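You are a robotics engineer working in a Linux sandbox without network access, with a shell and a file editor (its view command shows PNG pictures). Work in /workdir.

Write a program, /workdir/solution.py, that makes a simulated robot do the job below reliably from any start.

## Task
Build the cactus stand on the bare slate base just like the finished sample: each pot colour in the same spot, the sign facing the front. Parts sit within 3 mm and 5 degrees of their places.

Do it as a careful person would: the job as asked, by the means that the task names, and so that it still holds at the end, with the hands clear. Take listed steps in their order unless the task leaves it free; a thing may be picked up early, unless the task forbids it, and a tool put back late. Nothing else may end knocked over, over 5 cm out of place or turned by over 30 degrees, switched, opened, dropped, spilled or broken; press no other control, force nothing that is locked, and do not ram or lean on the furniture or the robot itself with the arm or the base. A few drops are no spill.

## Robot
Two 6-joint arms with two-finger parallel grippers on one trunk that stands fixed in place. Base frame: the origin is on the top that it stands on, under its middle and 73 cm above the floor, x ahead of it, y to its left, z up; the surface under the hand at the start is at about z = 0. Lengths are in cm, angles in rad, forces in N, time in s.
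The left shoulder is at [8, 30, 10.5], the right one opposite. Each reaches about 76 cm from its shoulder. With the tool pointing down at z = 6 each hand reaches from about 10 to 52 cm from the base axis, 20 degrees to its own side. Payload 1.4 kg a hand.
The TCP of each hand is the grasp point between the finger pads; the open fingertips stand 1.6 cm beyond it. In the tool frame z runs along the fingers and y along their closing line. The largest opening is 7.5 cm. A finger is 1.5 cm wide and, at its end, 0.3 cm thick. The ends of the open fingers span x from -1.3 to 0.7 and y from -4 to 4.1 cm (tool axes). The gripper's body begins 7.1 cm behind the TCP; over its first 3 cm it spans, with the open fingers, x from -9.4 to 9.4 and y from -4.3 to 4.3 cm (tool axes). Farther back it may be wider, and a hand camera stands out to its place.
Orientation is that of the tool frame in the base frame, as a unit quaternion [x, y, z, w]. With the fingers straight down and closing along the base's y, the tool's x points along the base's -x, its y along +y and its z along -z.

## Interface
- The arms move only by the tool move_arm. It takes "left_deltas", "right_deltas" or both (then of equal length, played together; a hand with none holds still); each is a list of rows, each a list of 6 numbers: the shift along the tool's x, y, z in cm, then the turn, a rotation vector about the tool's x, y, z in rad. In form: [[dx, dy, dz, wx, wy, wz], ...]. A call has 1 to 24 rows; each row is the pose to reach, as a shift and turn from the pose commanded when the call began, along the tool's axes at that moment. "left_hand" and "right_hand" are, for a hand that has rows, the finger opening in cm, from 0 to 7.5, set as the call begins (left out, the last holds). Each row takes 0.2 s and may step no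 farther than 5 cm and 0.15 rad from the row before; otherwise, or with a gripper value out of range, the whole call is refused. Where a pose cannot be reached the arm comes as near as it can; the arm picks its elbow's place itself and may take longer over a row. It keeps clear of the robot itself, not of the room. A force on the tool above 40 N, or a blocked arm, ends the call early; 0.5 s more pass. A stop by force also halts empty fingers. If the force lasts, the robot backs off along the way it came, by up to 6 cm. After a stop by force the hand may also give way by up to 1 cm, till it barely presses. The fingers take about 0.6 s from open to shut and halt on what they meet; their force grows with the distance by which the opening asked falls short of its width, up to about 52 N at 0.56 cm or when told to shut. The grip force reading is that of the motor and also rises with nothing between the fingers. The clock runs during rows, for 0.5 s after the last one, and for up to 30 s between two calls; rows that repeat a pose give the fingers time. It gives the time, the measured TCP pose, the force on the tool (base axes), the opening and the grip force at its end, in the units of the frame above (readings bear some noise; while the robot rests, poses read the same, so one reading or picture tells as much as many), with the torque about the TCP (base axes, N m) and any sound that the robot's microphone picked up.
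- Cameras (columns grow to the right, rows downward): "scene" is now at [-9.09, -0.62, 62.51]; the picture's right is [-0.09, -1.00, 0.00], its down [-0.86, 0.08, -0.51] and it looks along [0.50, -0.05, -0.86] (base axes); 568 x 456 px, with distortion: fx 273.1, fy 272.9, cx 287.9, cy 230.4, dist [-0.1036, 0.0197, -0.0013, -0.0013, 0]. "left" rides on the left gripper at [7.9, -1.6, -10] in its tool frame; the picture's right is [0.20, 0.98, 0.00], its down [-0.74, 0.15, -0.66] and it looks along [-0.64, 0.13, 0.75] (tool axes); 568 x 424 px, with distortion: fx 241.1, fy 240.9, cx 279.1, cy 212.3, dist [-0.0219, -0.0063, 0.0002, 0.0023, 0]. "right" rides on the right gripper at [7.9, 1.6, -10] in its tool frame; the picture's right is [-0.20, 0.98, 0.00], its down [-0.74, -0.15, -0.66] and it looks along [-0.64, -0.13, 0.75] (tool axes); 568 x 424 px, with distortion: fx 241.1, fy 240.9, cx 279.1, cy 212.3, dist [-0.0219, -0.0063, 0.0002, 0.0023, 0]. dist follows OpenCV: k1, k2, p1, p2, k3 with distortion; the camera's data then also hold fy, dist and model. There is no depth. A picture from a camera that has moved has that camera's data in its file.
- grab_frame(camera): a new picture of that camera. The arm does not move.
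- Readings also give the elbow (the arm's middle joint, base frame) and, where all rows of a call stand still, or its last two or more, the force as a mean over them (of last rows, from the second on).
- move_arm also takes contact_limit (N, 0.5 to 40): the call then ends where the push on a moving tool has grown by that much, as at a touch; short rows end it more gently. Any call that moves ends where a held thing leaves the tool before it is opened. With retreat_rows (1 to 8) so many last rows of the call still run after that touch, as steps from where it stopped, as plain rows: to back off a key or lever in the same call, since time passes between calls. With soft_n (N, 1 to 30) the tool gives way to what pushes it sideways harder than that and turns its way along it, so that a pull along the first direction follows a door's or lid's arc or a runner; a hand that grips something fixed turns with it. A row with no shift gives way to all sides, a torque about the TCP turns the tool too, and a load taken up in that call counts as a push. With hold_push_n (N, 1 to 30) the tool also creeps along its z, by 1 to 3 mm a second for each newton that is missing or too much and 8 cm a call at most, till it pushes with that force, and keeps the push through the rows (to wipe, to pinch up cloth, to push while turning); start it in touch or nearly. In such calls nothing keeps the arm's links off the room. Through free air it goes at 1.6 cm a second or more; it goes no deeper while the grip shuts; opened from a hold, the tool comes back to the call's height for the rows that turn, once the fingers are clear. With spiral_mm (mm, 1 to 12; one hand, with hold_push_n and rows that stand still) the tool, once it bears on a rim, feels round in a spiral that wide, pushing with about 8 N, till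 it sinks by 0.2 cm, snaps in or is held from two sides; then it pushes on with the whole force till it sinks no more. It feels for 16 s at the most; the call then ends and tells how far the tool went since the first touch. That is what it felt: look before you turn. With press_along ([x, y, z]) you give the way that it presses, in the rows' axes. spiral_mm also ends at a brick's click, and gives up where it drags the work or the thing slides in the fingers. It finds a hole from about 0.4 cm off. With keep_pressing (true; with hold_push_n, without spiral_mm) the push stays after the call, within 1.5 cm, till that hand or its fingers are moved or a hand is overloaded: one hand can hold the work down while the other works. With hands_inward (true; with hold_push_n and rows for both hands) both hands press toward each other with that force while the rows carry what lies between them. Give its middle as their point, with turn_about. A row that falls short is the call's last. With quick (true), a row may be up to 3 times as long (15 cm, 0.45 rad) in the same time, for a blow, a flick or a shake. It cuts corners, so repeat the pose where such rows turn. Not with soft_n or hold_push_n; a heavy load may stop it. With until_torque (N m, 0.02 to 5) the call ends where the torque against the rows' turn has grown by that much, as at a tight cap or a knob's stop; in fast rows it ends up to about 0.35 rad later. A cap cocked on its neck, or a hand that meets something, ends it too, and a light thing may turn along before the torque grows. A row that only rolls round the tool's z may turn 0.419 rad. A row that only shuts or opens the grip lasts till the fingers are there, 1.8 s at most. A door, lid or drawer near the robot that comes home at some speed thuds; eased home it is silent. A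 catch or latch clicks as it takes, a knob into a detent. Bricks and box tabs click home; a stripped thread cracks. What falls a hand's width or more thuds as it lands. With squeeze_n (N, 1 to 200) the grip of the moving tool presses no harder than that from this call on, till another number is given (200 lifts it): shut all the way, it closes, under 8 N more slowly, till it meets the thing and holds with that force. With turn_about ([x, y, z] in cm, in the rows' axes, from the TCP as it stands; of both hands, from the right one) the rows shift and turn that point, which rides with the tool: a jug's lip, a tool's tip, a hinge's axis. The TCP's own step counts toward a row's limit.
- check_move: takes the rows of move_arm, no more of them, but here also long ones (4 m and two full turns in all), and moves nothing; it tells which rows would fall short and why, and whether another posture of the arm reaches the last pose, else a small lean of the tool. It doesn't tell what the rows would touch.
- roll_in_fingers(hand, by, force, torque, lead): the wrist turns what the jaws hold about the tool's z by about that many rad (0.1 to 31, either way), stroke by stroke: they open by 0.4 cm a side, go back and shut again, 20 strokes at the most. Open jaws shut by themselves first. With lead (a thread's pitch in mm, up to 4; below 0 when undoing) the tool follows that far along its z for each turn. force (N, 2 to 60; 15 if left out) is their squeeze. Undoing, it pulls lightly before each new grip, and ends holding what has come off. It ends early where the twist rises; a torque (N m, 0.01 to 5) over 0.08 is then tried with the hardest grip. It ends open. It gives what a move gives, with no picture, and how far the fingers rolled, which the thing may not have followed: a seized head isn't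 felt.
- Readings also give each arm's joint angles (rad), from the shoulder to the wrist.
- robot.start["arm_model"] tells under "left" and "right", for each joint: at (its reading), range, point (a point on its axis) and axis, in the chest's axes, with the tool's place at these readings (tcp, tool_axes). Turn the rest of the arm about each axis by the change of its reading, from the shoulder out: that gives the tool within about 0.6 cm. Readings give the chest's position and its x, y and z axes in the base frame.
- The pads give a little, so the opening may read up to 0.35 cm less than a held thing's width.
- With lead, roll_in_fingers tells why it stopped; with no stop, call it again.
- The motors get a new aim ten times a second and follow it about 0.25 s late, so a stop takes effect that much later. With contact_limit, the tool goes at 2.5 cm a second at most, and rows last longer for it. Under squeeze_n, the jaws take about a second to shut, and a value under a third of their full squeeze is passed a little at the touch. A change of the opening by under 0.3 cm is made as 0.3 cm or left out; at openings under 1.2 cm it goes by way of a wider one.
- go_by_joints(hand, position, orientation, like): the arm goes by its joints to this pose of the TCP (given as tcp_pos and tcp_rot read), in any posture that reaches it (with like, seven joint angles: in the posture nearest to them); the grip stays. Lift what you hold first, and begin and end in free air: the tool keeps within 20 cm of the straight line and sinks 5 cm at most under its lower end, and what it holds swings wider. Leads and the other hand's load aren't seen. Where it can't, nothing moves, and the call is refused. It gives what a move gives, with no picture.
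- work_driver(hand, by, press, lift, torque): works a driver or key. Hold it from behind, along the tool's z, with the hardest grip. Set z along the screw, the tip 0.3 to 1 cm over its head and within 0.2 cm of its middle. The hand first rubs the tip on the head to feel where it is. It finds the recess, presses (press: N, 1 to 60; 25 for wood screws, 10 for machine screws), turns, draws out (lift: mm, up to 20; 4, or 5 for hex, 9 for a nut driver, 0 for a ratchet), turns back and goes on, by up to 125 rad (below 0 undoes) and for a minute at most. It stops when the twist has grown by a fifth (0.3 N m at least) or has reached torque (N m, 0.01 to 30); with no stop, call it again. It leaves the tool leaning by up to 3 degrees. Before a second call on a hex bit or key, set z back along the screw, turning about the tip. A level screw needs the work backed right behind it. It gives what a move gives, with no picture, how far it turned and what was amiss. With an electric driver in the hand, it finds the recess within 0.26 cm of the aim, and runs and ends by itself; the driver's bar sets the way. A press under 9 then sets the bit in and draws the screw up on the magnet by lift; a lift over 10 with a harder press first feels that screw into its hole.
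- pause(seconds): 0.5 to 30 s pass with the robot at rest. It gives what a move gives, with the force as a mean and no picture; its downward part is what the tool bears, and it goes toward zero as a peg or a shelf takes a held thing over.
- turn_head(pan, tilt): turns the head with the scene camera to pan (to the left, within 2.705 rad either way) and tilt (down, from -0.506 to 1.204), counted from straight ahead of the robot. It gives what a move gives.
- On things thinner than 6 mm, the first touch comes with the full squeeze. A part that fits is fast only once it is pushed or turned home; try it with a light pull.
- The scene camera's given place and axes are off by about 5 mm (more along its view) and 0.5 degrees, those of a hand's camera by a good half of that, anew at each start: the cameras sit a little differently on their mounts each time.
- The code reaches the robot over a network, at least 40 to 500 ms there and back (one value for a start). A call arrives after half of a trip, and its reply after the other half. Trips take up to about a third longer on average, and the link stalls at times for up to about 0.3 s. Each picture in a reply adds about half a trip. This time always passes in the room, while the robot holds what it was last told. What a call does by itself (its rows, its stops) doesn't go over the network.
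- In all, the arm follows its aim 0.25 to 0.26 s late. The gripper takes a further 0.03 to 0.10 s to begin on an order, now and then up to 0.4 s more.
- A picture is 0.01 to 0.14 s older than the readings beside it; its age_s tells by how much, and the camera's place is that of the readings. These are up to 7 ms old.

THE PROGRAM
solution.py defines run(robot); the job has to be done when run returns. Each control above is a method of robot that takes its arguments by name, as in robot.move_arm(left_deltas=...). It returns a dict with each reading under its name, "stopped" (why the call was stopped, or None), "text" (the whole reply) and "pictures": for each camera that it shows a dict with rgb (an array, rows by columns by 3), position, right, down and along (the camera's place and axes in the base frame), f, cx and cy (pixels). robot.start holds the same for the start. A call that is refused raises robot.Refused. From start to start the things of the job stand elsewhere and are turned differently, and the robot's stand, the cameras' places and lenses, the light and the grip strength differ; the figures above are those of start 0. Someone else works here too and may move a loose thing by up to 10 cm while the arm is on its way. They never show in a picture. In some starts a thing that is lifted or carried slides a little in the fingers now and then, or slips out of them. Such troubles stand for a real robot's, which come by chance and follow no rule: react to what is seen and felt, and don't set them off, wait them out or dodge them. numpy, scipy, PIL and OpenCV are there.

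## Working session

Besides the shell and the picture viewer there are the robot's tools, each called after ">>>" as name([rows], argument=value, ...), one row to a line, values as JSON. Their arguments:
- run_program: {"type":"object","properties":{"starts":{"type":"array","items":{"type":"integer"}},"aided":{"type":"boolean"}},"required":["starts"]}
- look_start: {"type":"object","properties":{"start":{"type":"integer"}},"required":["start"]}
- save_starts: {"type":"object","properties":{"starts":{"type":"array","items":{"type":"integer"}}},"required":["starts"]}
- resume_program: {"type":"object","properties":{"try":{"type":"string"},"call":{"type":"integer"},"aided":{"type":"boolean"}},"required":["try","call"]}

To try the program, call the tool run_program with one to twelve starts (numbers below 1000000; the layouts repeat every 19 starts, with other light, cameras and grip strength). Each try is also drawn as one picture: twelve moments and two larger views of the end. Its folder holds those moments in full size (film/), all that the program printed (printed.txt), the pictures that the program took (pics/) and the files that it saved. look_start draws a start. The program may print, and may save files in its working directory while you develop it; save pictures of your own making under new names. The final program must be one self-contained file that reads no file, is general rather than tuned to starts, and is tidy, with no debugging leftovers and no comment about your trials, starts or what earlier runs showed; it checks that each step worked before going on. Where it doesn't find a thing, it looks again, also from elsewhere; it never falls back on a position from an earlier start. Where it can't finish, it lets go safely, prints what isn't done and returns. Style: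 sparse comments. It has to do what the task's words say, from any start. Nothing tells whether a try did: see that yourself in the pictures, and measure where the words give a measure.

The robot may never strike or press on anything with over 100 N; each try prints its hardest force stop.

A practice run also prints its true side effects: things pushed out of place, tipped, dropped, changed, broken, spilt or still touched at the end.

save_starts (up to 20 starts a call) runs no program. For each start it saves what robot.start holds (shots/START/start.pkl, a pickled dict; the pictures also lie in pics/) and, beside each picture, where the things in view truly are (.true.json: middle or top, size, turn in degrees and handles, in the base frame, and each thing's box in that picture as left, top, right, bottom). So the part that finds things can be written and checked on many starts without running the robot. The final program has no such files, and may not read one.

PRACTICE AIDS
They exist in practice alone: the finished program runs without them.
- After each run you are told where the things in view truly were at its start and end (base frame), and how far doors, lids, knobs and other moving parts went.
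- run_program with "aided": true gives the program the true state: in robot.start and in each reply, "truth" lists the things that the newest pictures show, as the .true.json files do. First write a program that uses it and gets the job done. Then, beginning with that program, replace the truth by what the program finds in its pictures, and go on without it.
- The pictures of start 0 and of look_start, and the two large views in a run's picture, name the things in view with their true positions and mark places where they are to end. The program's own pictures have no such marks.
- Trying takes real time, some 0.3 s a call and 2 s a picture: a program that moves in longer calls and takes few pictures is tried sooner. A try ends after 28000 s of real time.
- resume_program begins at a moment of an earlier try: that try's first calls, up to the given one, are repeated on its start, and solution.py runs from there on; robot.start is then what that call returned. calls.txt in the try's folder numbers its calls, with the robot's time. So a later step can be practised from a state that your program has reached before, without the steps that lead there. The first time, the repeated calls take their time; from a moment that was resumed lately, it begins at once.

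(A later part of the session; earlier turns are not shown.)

```bash
cd /workdir && ls -la src && wc -l src/* && ls runs | tail -20
```

```text
total 124
drwxr-xr-x 2 agent agent  4096 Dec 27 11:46 .
drwxr-xr-x 9 agent agent  4096 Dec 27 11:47 ..
-rw-r--r-- 1 agent agent  2149 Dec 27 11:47 a_geom.py
-rw-r--r-- 1 agent agent 10555 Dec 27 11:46 b_shapes.py
-rw-r--r-- 1 agent agent 13478 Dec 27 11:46 c_vision.py
-rw-r--r-- 1 agent agent  6329 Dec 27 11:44 c_visionz.py
-rw-r--r-- 1 agent agent 11833 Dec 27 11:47 d_arm.py
-rw-r--r-- 1 agent agent  5212 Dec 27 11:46 e_room.py
-rw-r--r-- 1 agent agent  2548 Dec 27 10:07 f_calib.py
-rw-r--r-- 1 agent agent  1181 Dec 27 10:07 g_note.py
-rw-r--r-- 1 agent agent  5526 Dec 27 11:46 h_bench.py
-rw-r--r-- 1 agent agent 10734 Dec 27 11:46 i_survey.py
-rw-r--r-- 1 agent agent  4621 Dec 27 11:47 j_place.py
-rw-r--r-- 1 agent agent 16514 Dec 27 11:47 k_job.py
   95 src/a_geom.py
  223 src/b_shapes.py
  294 src/c_vision.py
  120 src/c_visionz.py
  241 src/d_arm.py
  115 src/e_room.py
   57 src/f_calib.py
   21 src/g_note.py
  106 src/h_bench.py
  204 src/i_survey.py
  108 src/j_place.py
  320 src/k_job.py
 1904 total
018_start0
019_start0
020_start0
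021_start0
022_start0
023_start0
024_start19
024_start20
024_start21
024_start22
024_start23
024_start24
024_start25
024_start26
024_start27
024_start28
025_start19
025_start21
025_start25
025_start30
```

```bash
cd /workdir && cat src/a_geom.py src/b_shapes.py
```

```text
import copy
import functools
import itertools

import cv2
import numpy as np
from scipy import ndimage
from scipy.optimize import linear_sum_assignment
from scipy.spatial import ConvexHull, Delaunay
from scipy.spatial.distance import cdist, pdist
from scipy.spatial.transform import Rotation

EX, EY, EZ = np.eye(3)
DEG = np.pi / 180


# ---------------------------------------------------------------- geometry

def unit(v):
    v = np.asarray(v, float)
    return v / (np.linalg.norm(v, axis=-1, keepdims=True) + 1e-12)


def rot(w):
    return cv2.Rodrigues(np.array(w, float))[0]


def rotvec(R):
    v = np.array([R[2, 1] - R[1, 2], R[0, 2] - R[2, 0], R[1, 0] - R[0, 1]]) / 2
    sin, cos = np.sqrt(v @ v), (np.trace(R) - 1) / 2
    if cos < -0.9:
        return Rotation.from_matrix(R).as_rotvec()
    return v * np.arctan2(sin, cos) / max(sin, 1e-12)


def frame(x, y, z):
    return Rotation.from_matrix(np.array([x, y, z], float).T).as_matrix()


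def pose(p=(0, 0, 0), R=None):
    T = np.eye(4)
    T[:3, 3] = p
    if R is not None:
        T[:3, :3] = R
    return T


def flat_pose(x, y, yaw, z=0.0):
    return pose((x, y, z), rot(EZ * yaw))


def inv(T):
    return pose(-T[:3, :3].T @ T[:3, 3], T[:3, :3].T)


def apply(T, P):
    return np.asarray(P, float) @ T[:3, :3].T + T[:3, 3]


def nudge(T, d):
    """T shifted and turned along its own axes."""
    return T @ pose(d[:3], rot(d[3:]))


def gap(A, B):
    """The nudge that takes A to B."""
    D = inv(A) @ B
    return np.r_[D[:3, 3], rotvec(D[:3, :3])]


def shifted(T, d):
    return pose(T[:3, 3] + d, T[:3, :3])


def yaw_of(T):
    return np.arctan2(T[1, 0], T[0, 0])


def tilt_of(T):
    return np.arccos(np.clip(T[2, 2], -1, 1))


def wrap(a):
    return (a + np.pi) % (2 * np.pi) - np.pi


def tool_axes(yaw, lean=0.0):
    """Fingers down, heading along yaw, their tips swung ahead by lean."""
    return rot(EZ * yaw) @ rot(-EY * lean) @ np.diag([-1.0, 1.0, -1.0])


def spread(shift, turn):
    """Information matrix of a pose that is known to so many cm and degrees."""
    s = np.r_[np.ones(3) * shift, np.ones(3) * turn * DEG]
    return np.diag(1 / s ** 2)


# ---------------------------------------------------------------- the kit and the gripper

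SOLID, CREASE, DARK, WARM, PLAIN, RIM, LIMB = range(7)


class Shape:
    """Edges to look for, and convex solids that hide what lies behind them."""

    def __init__(self, colour, step=0.2, halo=0.0):
        self.colour, self.step, self.halo = np.array(colour, float), step, halo
        self.lines, self.solids = [], []

    def line(self, a, b, n1, n2, kind=SOLID, trim=0.08):
        self.lines.append((np.array(a, float), np.array(b, float), unit(n1), unit(n2), kind, trim))

    def box(self, x, y, z):
        self.solids.append(np.array(list(itertools.product(x, y, z)), float))

    def loop(self, corners, normal, kind, inward=False, trim=0.08):
        """The border of a face whose corners run anticlockwise about its normal."""
        for a, b in zip(corners, np.roll(corners, -1, 0)):
            self.line(a, b, normal, np.cross(b - a, normal) * (-1 if inward else 1), kind, trim)

    def prism(self, corners, depth):
        """The edges of a face swept along depth; its corners run anticlockwise about depth."""
        corners, depth = np.array(corners, float), np.array(depth, float)
        self.loop(corners + depth, unit(depth), SOLID)
        self.loop(corners[::-1], -unit(depth), SOLID)
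        for a, b, c in zip(np.roll(corners, 1, 0), corners, np.roll(corners, -1, 0)):
            if np.cross(b - a, c - b) @ depth > 0:
                self.line(b, b + depth, np.cross(b - a, depth), np.cross(c - b, depth))

    def finish(self):
        rows = []
        for k, (a, b, n1, n2, kind, trim) in enumerate(self.lines):
            length = np.linalg.norm(b - a)
            count = max(1, int(round((length - 2 * trim) / self.step)))
            for t in (trim + (np.arange(count) + 0.5) / count * (length - 2 * trim)) / length:
                rows.append(np.r_[a + t * (b - a), (b - a) / length, n1, n2, kind, k, t])
        self.rows = np.array(rows).reshape(-1, 15)
        faces = [np.unique(ConvexHull(s).equations.round(5), axis=0) for s in self.solids]
        most = max([len(f) for f in faces], default=0)
        self.planes = np.array([np.vstack([f] + [f[:1]] * (most - len(f))) for f in faces])
        self.corners = np.vstack(self.solids) if self.solids else np.zeros((1, 3))
        self.centre = (self.corners.min(0) + self.corners.max(0)) / 2
        self.radius = np.linalg.norm(self.corners - self.centre, axis=1).max()
        self.blocks = np.array([np.r_[s.min(0), s.max(0), 0] for s in self.solids])
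        return self

    def skin(self, step):
        """Points along the edges of its solids."""
        out = []
        for s in self.solids:
            for face in ConvexHull(s).simplices:
                for a, b in itertools.combinations(s[face], 2):
                    out.append(np.linspace(a, b, 2 + int(np.linalg.norm(b - a) / step)))
        out = np.vstack(out)
        return out[np.unique(np.round(out / step * 1.5), axis=0, return_index=True)[1]]

    def points(self, eye):
        r = self.rows
        return r[:, :3], r[:, 3:6], r[:, 6:9], r[:, 9:12], r[:, 12].astype(int), r[:, 13:]


def rectangle(x, y, z):
    return np.array([(x[0], y[0], z), (x[1], y[0], z), (x[1], y[1], z), (x[0], y[1], z)], float)


def circle(x, y, z, r, n=20):
    a = np.arange(n) * 2 * np.pi / n
    return np.c_[x + r * np.cos(a), y + r * np.sin(a), np.full(n, z)]


@functools.lru_cache(64)
def gripper_shape(side, opening):
    """The fingers at this opening and the body behind them, in the tool's frame."""
    S = Shape((1, 1, 1), halo=0.06)
    for s in (1, -1):
        def at(x, y, z):
            return np.array([x, s * (opening / 2 + y), z])

        def pad(x, z):
            return at(x, 0.047 * (1.6 - z) - 0.02, z)

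        near = [pad(0.55, 1.6), pad(0.52, -5)]
        far = [pad(-0.54, 1.6), pad(-2.2, 0), pad(-4.74, -3)]
        back = [at(0.55, 0.27, 1.6), at(0.55, 0.75, -1.08), at(0.52, 2.41, -5)]
        face = (0, -s, -0.047)
        S.line(*near, face, EX, LIMB, 0.15)
        S.line(near[0], far[0], face, EZ, LIMB, 0.15)
        S.line(near[0], back[0], EX, EZ, LIMB, 0.05)
        for a, b in zip(far, far[1:]):
            S.line(a, b, face, np.cross(b - a, EY) * np.sign(np.cross(b - a, EY)[2]), LIMB, 0.15)
        for a, b in zip(back, back[1:]):
            S.line(a, b, EX, np.cross(b - a, EX) * np.sign(s * np.cross(b - a, EX)[1]), LIMB, 0.15)
        waist = [pad(0.55, -1.08), pad(-3.15, -1.08), back[1], at(-3.15, 0.75, -1.08)]
        S.solids.append(np.array([near[0], far[0], far[1], back[0], at(-0.54, 0.27, 1.6)] + waist))
        S.solids.append(np.array(waist + [far[2], back[2], at(-6.5, 2.41, -5), pad(-6.5, -5), pad(0.55, -6.3),
                                          at(0.55, 2.5, -6.3), pad(-8, -6.8), at(-8, 2.5, -6.8)]))
    S.box((-9, 1.2), (-4.6, 4.6), (-12, -7.25))
    S.box((-9, 1.1), sorted(side * (np.array([3.6, -2.5]) - opening / 2)), (-7.6, -6.45))
    S.box((-9, -0.8), sorted(side * (np.array([0.0, 2.6]) + opening / 2)), (-7.8, -6.0))
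    return S.finish()


def block_shape(x, y, z):
    S = Shape((1, 1, 1))
    S.box(x, y, z)
    return S.finish()


# A stand's frame: x to its back, y to its left, z up from the table.
WOOD, SLATE, GREEN = (178, 152, 104), (135, 142, 152), (92, 150, 122)
BASE_TOP, SLOT_X, SLOT_Y, TONGUE = 1.6, 0.6, 5.8, 0.82
STEP_X, STEP_Z, TAB = (-3.93, -0.73, 2.47), (2.0, 4.4, 6.8), 0.85
POST_X, POST_Z, FORK, NOTCH = 4.8, 12.68, 1.15, 1.0
BOARD_TOP, POCKET_Y, POCKET = 0.8, 2.4, 0.5
POT_TOP, POT_BAND, PLANT_TOP = 1.98, 1.33, 4.6
RACK_TOP, RACK_Y, HOLDER_FLOOR = 1.35, 2.5, 0.3


def base_shape():
    S = Shape(SLATE, 0.25)
    S.prism(rectangle((-6.3, 6.3), (-7.5, 7.5), 0), BASE_TOP * EZ)
    S.lines = [line for line in S.lines if max(line[0][2], line[1][2]) > 1]
    S.box((-6.3, 6.3), (-7.5, 7.5), (0, BASE_TOP))
    for y in (SLOT_Y, -SLOT_Y):
        S.loop(rectangle((SLOT_X - 3.51, SLOT_X + 3.51), (y - 0.21, y + 0.21), BASE_TOP), EZ, DARK, True)
    S.loop(rectangle((-6.07, -5.27), (-3.5, 3.5), BASE_TOP), EZ, WARM, True)
    return S.finish()


def panel_shape():
    S = Shape(WOOD)
    border = []
    for x, z in zip(STEP_X, STEP_Z):
        front, top = round(x - 1.57, 2), z + TAB
        border += [(front, z), (x - 0.6, z), (x - 0.6, top - 0.1), (x - 0.5, top), (x + 0.5, top),
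                   (x + 0.6, top - 0.1), (x + 0.6, z), (front + 3.2, z)]
        S.box((front, 5.5), (-0.2, 0.2), (0, z))
        S.box((x - 0.6, x + 0.6), (-0.2, 0.2), (z, top))
    floor = POST_Z - FORK
    border += [(4.1, POST_Z), (POST_X - 0.25, POST_Z), (POST_X - 0.25, floor), (POST_X + 0.25, floor),
               (POST_X + 0.25, POST_Z), (5.5, POST_Z), (5.5, 0), (3.5, 0), (3.5, -TONGUE),
               (-3.5, -TONGUE), (-3.5, 0), (-5.5, 0)]
    S.box((4.1, 5.5), (-0.2, 0.2), (0, floor))
    S.box((4.1, POST_X - 0.25), (-0.2, 0.2), (floor, POST_Z))
    S.box((POST_X + 0.25, 5.5), (-0.2, 0.2), (floor, POST_Z))
    S.box((-3.5, 3.5), (-0.2, 0.2), (-TONGUE, 0))
    S.prism([(x, -0.2, z) for x, z in border], 0.4 * EY)
    S.lines = [line for line in S.lines if max(line[0][2], line[1][2]) > -0.1]
    return S.finish()


def board_shape():
    S = Shape(GREEN)
    S.prism(rectangle((-1.5, 1.5), (-6.8, 6.8), 0.3), (BOARD_TOP - 0.3) * EZ)
    S.box((-1.5, 1.5), (-6.8, 6.8), (0, BOARD_TOP))
    for s in (1, -1):
        S.loop(rectangle((-0.62, 0.62), (s * SLOT_Y - 0.22, s * SLOT_Y + 0.22), BOARD_TOP), EZ, DARK, True)
        S.loop(circle(0, s * POCKET_Y, BOARD_TOP, 0.82, 24), EZ, RIM, True, 0)
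    return S.finish()


def sign_shape():
    S = Shape(WOOD)
    border = [(-6.8, 0)]
    for y in (-SLOT_Y, SLOT_Y):
        border += [(y - 0.22, 0), (y - 0.22, NOTCH), (y + 0.22, NOTCH), (y + 0.22, 0)]
    S.prism([(-0.2, y, z) for y, z in border + [(6.8, 0), (6.8, 2.8), (-6.8, 2.8)]], 0.4 * EX)
    S.loop(np.array([(-0.2, 5, 0.2), (-0.2, -5, 0.2), (-0.2, -5, 2.6), (-0.2, 5, 2.6)]), -EX, WARM)
    S.box((-0.2, 0.2), (-6.8, 6.8), (NOTCH, 2.8))
    S.box((-0.2, 0.2), (-5.58, 5.58), (0, NOTCH))
    S.box((-0.2, 0.2), (6.02, 6.8), (0, NOTCH))
    S.box((-0.2, 0.2), (-6.8, -6.02), (0, NOTCH))
    return S.finish()


class PotShape(Shape):
    """A round pot: its outline depends on where it is seen from."""
    WALLS = ((0, 0.68, POT_BAND, 0.88), (POT_BAND, 1.0, POT_TOP, 1.02))

    def __init__(self):
        super().__init__((1, 1, 1), 0.12)
        self.solids = [np.vstack([circle(0, 0, z0, r0 - 0.02, 12), circle(0, 0, z1, r1 - 0.02, 12)])
                       for z0, r0, z1, r1 in self.WALLS]
        self.solids.append(np.vstack([circle(0, 0, POT_TOP, 0.55, 8), circle(0, 0, PLANT_TOP, 0.55, 8)]))
        self.finish()
        self.blocks = np.array([[0, 0, 0.9, 0, 0, PLANT_TOP - 0.8, 1.0]])

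    def points(self, eye):
        facing, P, D, out = np.arctan2(eye[1], eye[0]), [], [], []
        for r, z, half in ((0.68, 0, 1.25), (1.0, POT_BAND, 1.4), (1.02, POT_TOP, 2.4), (0.885, POT_TOP, 2.1)):
            for a in facing + np.linspace(-half, half, int(2 * half * r / self.step)):
                n = np.array([np.cos(a), np.sin(a), 0])
                P.append(r * n + z * EZ), D.append(np.cross(EZ, n)), out.append(n)
        for z0, r0, z1, r1 in self.WALLS:
            k = (r1 - r0) / (z1 - z0)
            half = np.arccos(np.clip((r0 + k * (eye[2] - z0)) / np.hypot(*eye[:2]), -1, 1))
            for a, z in itertools.product((facing - half, facing + half), np.arange(z0 + 0.1, z1 - 0.05, self.step)):
                n = np.array([np.cos(a), np.sin(a), 0])
                P.append((r0 + k * (z - z0)) * n + z * EZ), D.append(unit(k * n + EZ)), out.append(n)
        P = np.array(P)
        return P, np.array(D), unit(eye - P), np.array(out), np.full(len(P), PLAIN), np.zeros((len(P), 2))


def sample_shape():
    S = Shape(GREEN)
    S.box((-6.3, 6.3), (-7.5, 7.5), (0, BASE_TOP))
    for x, z in zip(np.array(STEP_X) + SLOT_X, np.array(STEP_Z) + BASE_TOP):
        S.prism(rectangle((x - 1.5, x + 1.5), (-6.8, 6.8), z + 0.3), (BOARD_TOP - 0.3) * EZ)
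        S.box((x - 1.5, 6.1), (-6.8, 6.8), (0, z + BOARD_TOP))
        for y in (POCKET_Y, -POCKET_Y):
            S.box((x - 1, x + 1), (y - 1, y + 1), (z, z + BOARD_TOP - POCKET + PLANT_TOP))
    S.box((4.7, 6.1), (-6.8, 6.8), (0, 15))
    return S.finish()


SAMPLE = sample_shape()
RACK, HOLDER = block_shape((-4.6, 4.6), (-4.6, 4.6), (0, RACK_TOP)), block_shape((-1.2, 1.2), (-7.8, 7.8), (0, 0.85))
BASE, PANEL, BOARD, SIGN, POT = base_shape(), panel_shape(), board_shape(), sign_shape(), PotShape()
```

```bash
cd /workdir && cat src/d_arm.py src/e_room.py
```

```text
# ---------------------------------------------------------------- an arm

JOINTS = [0, 1, 3, 4, 5, 6]
FRICTION = np.array([0.007, 0.017, 0.015, 0.011, 0.012, 0.011])
SCATTER = np.array([0.0025, 0.003, 0.004, 0.003, 0.0025, 0.0025])
STIFFNESS = np.array([8000, 8000, 8000, 1000, 1000, 1000])
PLAY = np.array([0.18, 0.05, 0.02, 0.02, 0.1, 0.065]) * DEG
# What the motors don't read: joint offsets, sag under gravity, the tool's seat and the foot's seat.
USUAL = np.r_[np.zeros(6), np.array([0, 0.2, -0.15, 1.6, 2.8, -1]) * DEG, 0.24, 0, -0.1, np.zeros(9)]
UNUSUAL = np.r_[np.array([1, 1, 1, 3, 3, 3, 0.01, 0.5, 0.5, 1.5, 1.5, 1]) * DEG, [0.08] * 3, [0.4 * DEG] * 3,
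                0.6, 0.6, 0.08, 0.002, 0.002, 0.015]


class Trouble(Exception):
    pass


class Stopped(Trouble):
    pass


class Arm:
    def __init__(self, robot, name):
        self.robot, self.name, self.side = robot, name, 1 if name == "right" else -1
        start = robot.start
        model = start["arm_model"][name]
        chest = pose(start["chest position"], frame(*start["chest axes"]))
        self.zero, self.limits = np.array(model["at"])[JOINTS], np.array(model["range"])[JOINTS]
        self.points = apply(chest, np.array(model["point"])[JOINTS])
        self.axes = unit(np.array(model["axis"])[JOINTS]) @ chest[:3, :3].T
        self.home = chest @ pose(model["tcp"], frame(*model["tool_axes"]))
        self.errors, self.friction, self.play = USUAL.copy(), FRICTION.copy(), np.zeros(6)
        self.read(start)
        self.mount = inv(self.told) @ View(start["pictures"][name]).told
        self.aim, self.aim_known = self.motor.copy(), False
        self.lens = View(start["pictures"][name])
        self.lens.rgb = None
        self.opening, self.load, self.taken = self.width, None, None

    def read(self, reply):
        get = {key[len(self.name) + 1:]: value for key, value in reply.items() if key.startswith(self.name)}
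        self.told = pose(get["tcp_pos"], Rotation.from_quat(get["tcp_rot"]).as_matrix())
        self.width, self.force = get["gripper_width"], np.array(get["contact_force"], float)
        q = np.array(get["joint angles"])[JOINTS]
        T, J = self.jacobian(q)
        w = np.array([0.05, 0.05, 0.05, 1, 1, 1])
        J, e = J * w[:, None], self.miss(T, self.told) * w
        self.motor = q + np.linalg.solve(J.T @ J + np.eye(6), J.T @ e)
        self.torque = np.array(get["wrist_torque"])  #DEBUG

    @property
    def q(self):
        """The joints' angles, which trail the motors' by their play."""
        return self.motor - PLAY * self.play

    # kinematics

    def chain(self, q):
        R, p = np.eye(3), np.zeros(3)
        axes, points = np.empty((6, 3)), np.empty((6, 3))
        for i in range(6):
            axes[i], points[i] = R @ self.axes[i], R @ self.points[i] + p
            R = R @ rot(self.axes[i] * (q[i] - self.zero[i]))
            p = points[i] - R @ self.points[i]
        return pose(p, R) @ self.home, axes, points

    def jacobian(self, q):
        T, axes, points = self.chain(q)
        return T, np.vstack([np.cross(axes, T[:3, 3] - points).T, axes.T])

    @staticmethod
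    def miss(T, goal):
        return np.r_[goal[:3, 3] - T[:3, 3], rotvec(goal[:3, :3] @ T[:3, :3].T)]

    def tool_at(self, q, errors=None):
        """Where the tool truly is at these joint angles."""
        errors = self.errors if errors is None else errors
        T, axes, points = self.chain(q)
        lever = np.zeros(6)
        for mass, at, last in ((0.5, points[2], 2), (0.5, points[3], 3), (1.0, T[:3, 3] - 10 * T[:3, 2], 6)):
            d = at - points[:last]
            lever[:last] += mass * (d[:, 0] * axes[:last, 1] - d[:, 1] * axes[:last, 0]) / 30
        T = self.chain(q + errors[:6] + errors[6:12] * lever)[0]
        return pose(errors[18:21], rot(errors[21:])) @ nudge(T, errors[12:18])

    @property
    def tool(self):
        return self.tool_at(self.q)

    def solve(self, goal, q=None, margin=0.035):
        """Joint angles that put the tool at goal, and by how much (cm) they miss it."""
        if q is None:
            away = goal[:3, 3] - 14 * goal[:3, 2] - self.points[0]
            turn = np.arctan2(away[1], away[0])
            roll = wrap(turn - np.arctan2(-goal[0, 1], goal[1, 1]))
            q = np.array([self.side * turn, 0.1, 1.7, 1.1, 1.57, self.side * roll])
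        low, high = self.limits[:, 0] + margin, self.limits[:, 1] - margin
        q, w = np.clip(q, low, high), np.array([1, 1, 1, 8, 8, 8])
        for _ in range(25):
            J, e = self.jacobian(q)[1] * w[:, None], self.miss(self.tool_at(q), goal) * w
            step = np.linalg.solve(J.T @ J + 0.2 * np.eye(6), J.T @ e)
            J = J * ~((q <= low) & (step < 0) | (q >= high) & (step > 0))
            step = np.linalg.solve(J.T @ J + 0.2 * np.eye(6), J.T @ e)
            q = np.clip(q + step * min(1, 0.4 / (np.abs(step).max() + 1e-9)), low, high)
            if np.abs(step).max() < 3e-4:
                break
        return q, np.linalg.norm(e)

    # motion

    def jump(self, q):
        T = self.chain(q)[0]
        self.read(self.robot.go_by_joints(hand=self.name, position=T[:3, 3].tolist(),
                                          orientation=Rotation.from_matrix(T[:3, :3]).as_quat().tolist(),
                                          like=np.insert(q, 2, 0.0).tolist()))
        self.aim, self.aim_known = q.copy(), True

    def send(self, aims, opening=None, **options):
        """Gives the motors these aims, a row each."""
        rows = [self.aim]
        for q in aims:
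            step = gap(self.chain(rows[-1])[0], self.chain(q)[0])
            parts = 1 + int(max(np.linalg.norm(step[:3]) / 4.3, np.linalg.norm(step[3:]) / 0.125))
            rows += list(np.linspace(rows[-1], q, parts + 1)[1:])
        if opening is not None:
            self.opening = options[self.name + "_hand"] = float(opening)
        for k in range(1, len(rows), 24):
            part, origin, motor = rows[k:k + 24], self.chain(self.aim)[0], self.motor
            options[self.name + "_deltas"] = [gap(origin, self.chain(q)[0]).tolist() for q in part]
            reply = self.robot.move_arm(**options)
            self.read(reply)
            for q in part[:-1] + [None]:
                moved = self.motor if q is None else np.clip(motor, q - self.friction, q + self.friction)
                self.play, motor = np.clip(self.play + (moved - motor) / PLAY, -1, 1), moved
            self.aim = part[-1].copy()
            if reply["stopped"] or np.abs(self.aim - self.motor).max() > 0.25:
                self.aim, self.aim_known = self.motor.copy(), False
                raise Stopped(f"the {self.name} arm stopped: {reply['stopped'] or 'it fell short'}")

    def follow(self, path, opening=None, **options):
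        """Takes the joints along a path, leading each by its play and friction."""
        at, motor, aims = self.q, self.motor, []
        for q in path:
            way = np.sign(q - at) * (np.abs(q - at) > 0.0015)
            at, motor = np.where(way, q, at), np.where(way, q + way * PLAY, motor)
            aims.append(np.clip(motor + way * self.friction, self.limits[:, 0] + 0.008, self.limits[:, 1] - 0.008))
        self.send(aims, opening, **options)

    def line(self, goal, start=None, q=None, pace=1.5):
        """Joint path that takes the tool straight to goal and eases in; None if it is out of reach."""
        start, q = self.tool if start is None else start, self.q if q is None else q
        d = gap(start, goal)
        n = 2 + int(max(np.linalg.norm(d[:3]), np.linalg.norm(d[3:]) * 20) / pace)
        path = []
        for s in 1 - (1 - np.arange(1, n + 1) / n) ** 1.5:
            q, off = self.solve(nudge(start, s * d), q)
            if off > 0.25:
                return None
            path.append(q)
        return path

    def glide(self, goal, pace=1.5, opening=None):
        path = self.line(goal, pace=pace)
        if path is None:
            raise Trouble(f"the {self.name} hand can't reach there")
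        self.follow(path, opening)

    def error(self, goal, where):
        """The shift and turn that would bring the tool to goal, at the pose where and along its axes."""
        return gap(where, goal @ inv(self.tool) @ where)

    def correct(self, error, where, tolerance):
        """One small step, by those joints that do more good than their jerks do harm."""
        _, axes, points = self.chain(self.q)
        R = where[:3, :3]
        J = np.hstack([np.cross(axes, where[:3, 3] - points) @ R, axes @ R]).T / tolerance[:, None]
        e, noise = error / tolerance, (J ** 2).sum(0) * SCATTER ** 2
        best = (np.inf, None)
        for used in itertools.product((False, True), repeat=6):
            used, step = np.array(used), np.zeros(6)
            if used.any():
                A = J[:, used]
                step[used] = np.linalg.solve(A.T @ A + 2500 * np.eye(used.sum()), A.T @ e)
                free = np.clip(self.q + step, self.limits[:, 0] + 0.02, self.limits[:, 1] - 0.02) - self.q
                step = np.where(used, free, 0)
                best = min(best, (((e - J @ step) ** 2).sum() + noise[used].sum(), step), key=lambda b: b[0])
        self.step(best[1])

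    def step(self, step):
        way, before, idle = np.sign(step), self.motor, 0.6 * (self.aim - self.motor)
        step = step + PLAY * (way - self.play) * np.abs(way)
        self.send([before + np.where(way, step + way * self.friction, np.clip(idle, -self.friction / 2, self.friction / 2))])
        lag = (self.aim - self.motor) * way
        learn = np.where((self.motor - before) * way > 0.0015, 0.15, 0.5) * np.abs(way)
        self.friction = np.clip(self.friction + learn * (lag - self.friction), 0.6 * FRICTION, 1.6 * FRICTION)
        STEPS.append((self.name, step, self.motor - before, self.aim - before, idle))  #DEBUG

    def settle(self, goal, where, tolerance, steps=8):
        """Brings the tool to goal within tolerance (cm and degrees, at the pose where)."""
        tolerance = np.array(tolerance, float) * [1, 1, 1, DEG, DEG, DEG]
        for k in range(steps + 1):
            error = self.error(goal, where)
            size = np.abs(error / tolerance).max()
            if size < 1 + 0.08 * k or k == steps:
                note("settle", self, k=k, e=error * [1, 1, 1, 57, 57, 57])  #DEBUG
                return size
            self.correct(error, where, tolerance)

    def levers(self, point):
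        """How far a point that rides with the tool rises for a radian of each joint."""
        _, axes, points = self.chain(self.q)
        return np.cross(axes, point - points)[:, 2]

    def bearing(self, point, force):
        """What the motors' aims must add to press that point straight down with a force."""
        levers = self.levers(point)
        return -levers * force / STIFFNESS - np.sign(levers[1]) * self.friction * np.eye(6)[1]

    def grip(self, opening, **options):
        self.send([self.motor], opening, **options)

    def picture(self):
        view = View(self.robot.grab_frame(camera=self.name)["pictures"][self.name])
        view.T = self.tool @ self.mount
        return view

    def fingers(self):
        return Body(gripper_shape(self.side, round(self.width, 2)), inv(self.mount), rides=True)

    def as_body(self):
        """The hand and forearm where they are now, as something to keep clear of and to see past."""
        T = self.tool
        S = copy.copy(gripper_shape(self.side, round(self.width, 2)))
        balls = arm_points(self, self.q, self.width, None)
        balls = balls[(balls[:, 3] > 1) | (np.arange(len(balls)) % 7 == 0)]
        P = apply(inv(T), balls[:, :3])
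        S.blocks = np.c_[P, P, np.maximum(balls[:, 3], 1.0)]
        S.radius = np.linalg.norm(P - S.centre, axis=1).max() + 4
        return Body(S, T)


# ---------------------------------------------------------------- keeping clear of things

OVERHEAD = 7.0


@functools.lru_cache(64)
def hand_points(opening):
    """Points that cover the hand, in the tool's frame, each with a radius."""
    fingers, body = Shape((1, 1, 1)), Shape((1, 1, 1))
    fingers.solids = gripper_shape(1, opening).solids[:4]
    body.box((-9.2, 0.9), (-4.1, 4.1), (-8.3, -6.8))
    body.box((-9, -7), (-2.5, 2.5), (-10.4, -8.3))
    wrist = [(-4.4, 0, z, 3.3) for z in (-11, -13.5, -16)]
    camera = [(8, y, -11, 2.1) for y in (-1.6, 1.6)] + [(x, 0, -11.5, 1.8) for x in (0, 2, 4, 6)]
    return np.vstack([np.pad(fingers.skin(0.7), ((0, 0), (0, 1))),
                      np.pad(body.skin(0.9), ((0, 0), (0, 1)), constant_values=0.2), wrist, camera])


@functools.lru_cache(64)
def load_points(shape):
    return shape.skin(0.6)


def post_shape(radius, height):
    S = block_shape((-radius, radius), (-radius, radius), (0, height))
    S.blocks = np.array([[0, 0, 0, 0, 0, max(height - radius, 0), radius]], float)
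    return S


def distance(points, bodies):
    """Least distance from balls (x, y, z, radius) to the bodies' blocks."""
    least = 6.0
    for b in bodies:
        P = (points[:, :3] - b.T[:3, 3]) @ b.T[:3, :3]
        near = np.linalg.norm(P - b.shape.centre, axis=1) - points[:, 3] < b.shape.radius + least
        if near.any():
            B, P = b.shape.blocks, P[near, None]
            out = np.maximum(B[:, :3] - P, P - B[:, 3:6])
            d = np.linalg.norm(np.maximum(out, 0), axis=2) + np.minimum(out.max(2), 0)
            least = min(least, (d - B[:, 6] - points[near, 3:]).min())
    return least


def arm_points(arm, q, opening, load):
    """Balls that cover the hand, the forearm and a load (shape, pose in the tool's frame)."""
    T, joints = arm.tool_at(q), arm.chain(q)[2]
    balls = hand_points(round(opening, 1))
    if load is not None:
        balls = np.vstack([balls, np.pad(apply(load[1], load_points(load[0])), ((0, 0), (0, 1)))])
    links = np.vstack([np.linspace(joints[2], joints[3], 8), (joints[3] + joints[4]) / 2, joints[4]])
    return np.vstack([np.c_[apply(T, balls[:, :3]), balls[:, 3]], np.c_[links, np.full(len(links), 4.0)]])


def pole_room(arm, q, opening):
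    """Room to the zone round its leaning pole that the robot keeps its hands out of."""
    balls = hand_points(round(opening, 1))
    P = apply(arm.chain(q)[0], balls[:, :3])
    return (np.hypot(P[:, 0] + 0.145 * P[:, 2], P[:, 1]) - balls[:, 3]).min() - 5.3


def clearance(arm, q, bodies, opening, load=None, floor=0.0):
    balls = arm_points(arm, q, opening, load)
    return min(distance(balls, bodies), (balls[:, 2] - balls[:, 3]).min() - floor, pole_room(arm, q, opening))


def resample(arm, corners, step, turn):
    """Joint path through corners in steps of about so many cm or rad, slow at both ends."""
    path = np.vstack([corners[:1]] + [np.linspace(a, b, 9)[1:] for a, b in zip(corners, corners[1:])])
    poses = [arm.chain(q)[0] for q in path]
    gaps = np.array([gap(a, b) for a, b in zip(poses, poses[1:])])
    length = np.maximum(np.linalg.norm(gaps[:, :3], axis=1) / step, np.linalg.norm(gaps[:, 3:], axis=1) / turn)
    length = np.r_[0, np.cumsum(length + 1e-6)]
    n = int(length[-1]) + 3
    pace = np.minimum(1, np.minimum(np.arange(1, n + 1) / 2, np.arange(n, 0, -1) / 3))
    at = np.cumsum(pace) / pace.sum() * length[-1]
    return np.array([np.interp(at, length, path[:, j]) for j in range(6)]).T


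def route(arm, start, goal, bodies, opening, load, margin):
    """Corners of a joint path from start to goal that keeps the margin, over the top if need be."""
    def room(q):
        return clearance(arm, q, bodies, opening, load)

    def lowest(q):
        balls = arm_points(arm, q, opening, load)
        return (balls[:, 2] - balls[:, 3]).min()

    def climb(q, height, back):
        T, out = arm.tool_at(q), [q]
        rise = height - T[2, 3]
        for s in np.linspace(0, 1, 2 + int(rise / 4))[1:] if rise > 0.5 else ():
            way = EZ - back * (T[:3, 2] - T[2, 2] * EZ)
            out.append(arm.solve(shifted(T, s * rise * way), out[-1])[0])
        return out

    ends = [(arm.tool_at(q)[:3, 3], room(q), lowest(q)) for q in (start, goal)]
    top = max(end[0][2] for end in ends)
    best = (-9, None)
    for height in [0, top, top + 3] + [h for h in (9, 12, 15, 18, 21, 24, 28, 32) if h > top + 4]:
        for back in (0, 0.7) if height else (0,):
            corners = climb(start, height, back) + climb(goal, height, back)[::-1]
            worst = 9
            for q in resample(arm, corners, 1.2, 0.08):
                at = arm.tool_at(q)[:3, 3]
                need = min([margin] + [0.7 * free - 0.1 + 0.1 * np.linalg.norm(at - p) for p, free, _ in ends])
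                high = min([OVERHEAD] + [low - 1 + 0.7 * np.linalg.norm((at - p)[:2]) for p, _, low in ends])
                worst = min(worst, room(q) - need, lowest(q) - high)
                if worst < best[0]:
                    break
            if worst >= 0:
                return corners
            best = max(best, (worst, corners), key=lambda b: b[0])
    return best[1] if best[0] > -0.5 * margin else None
```

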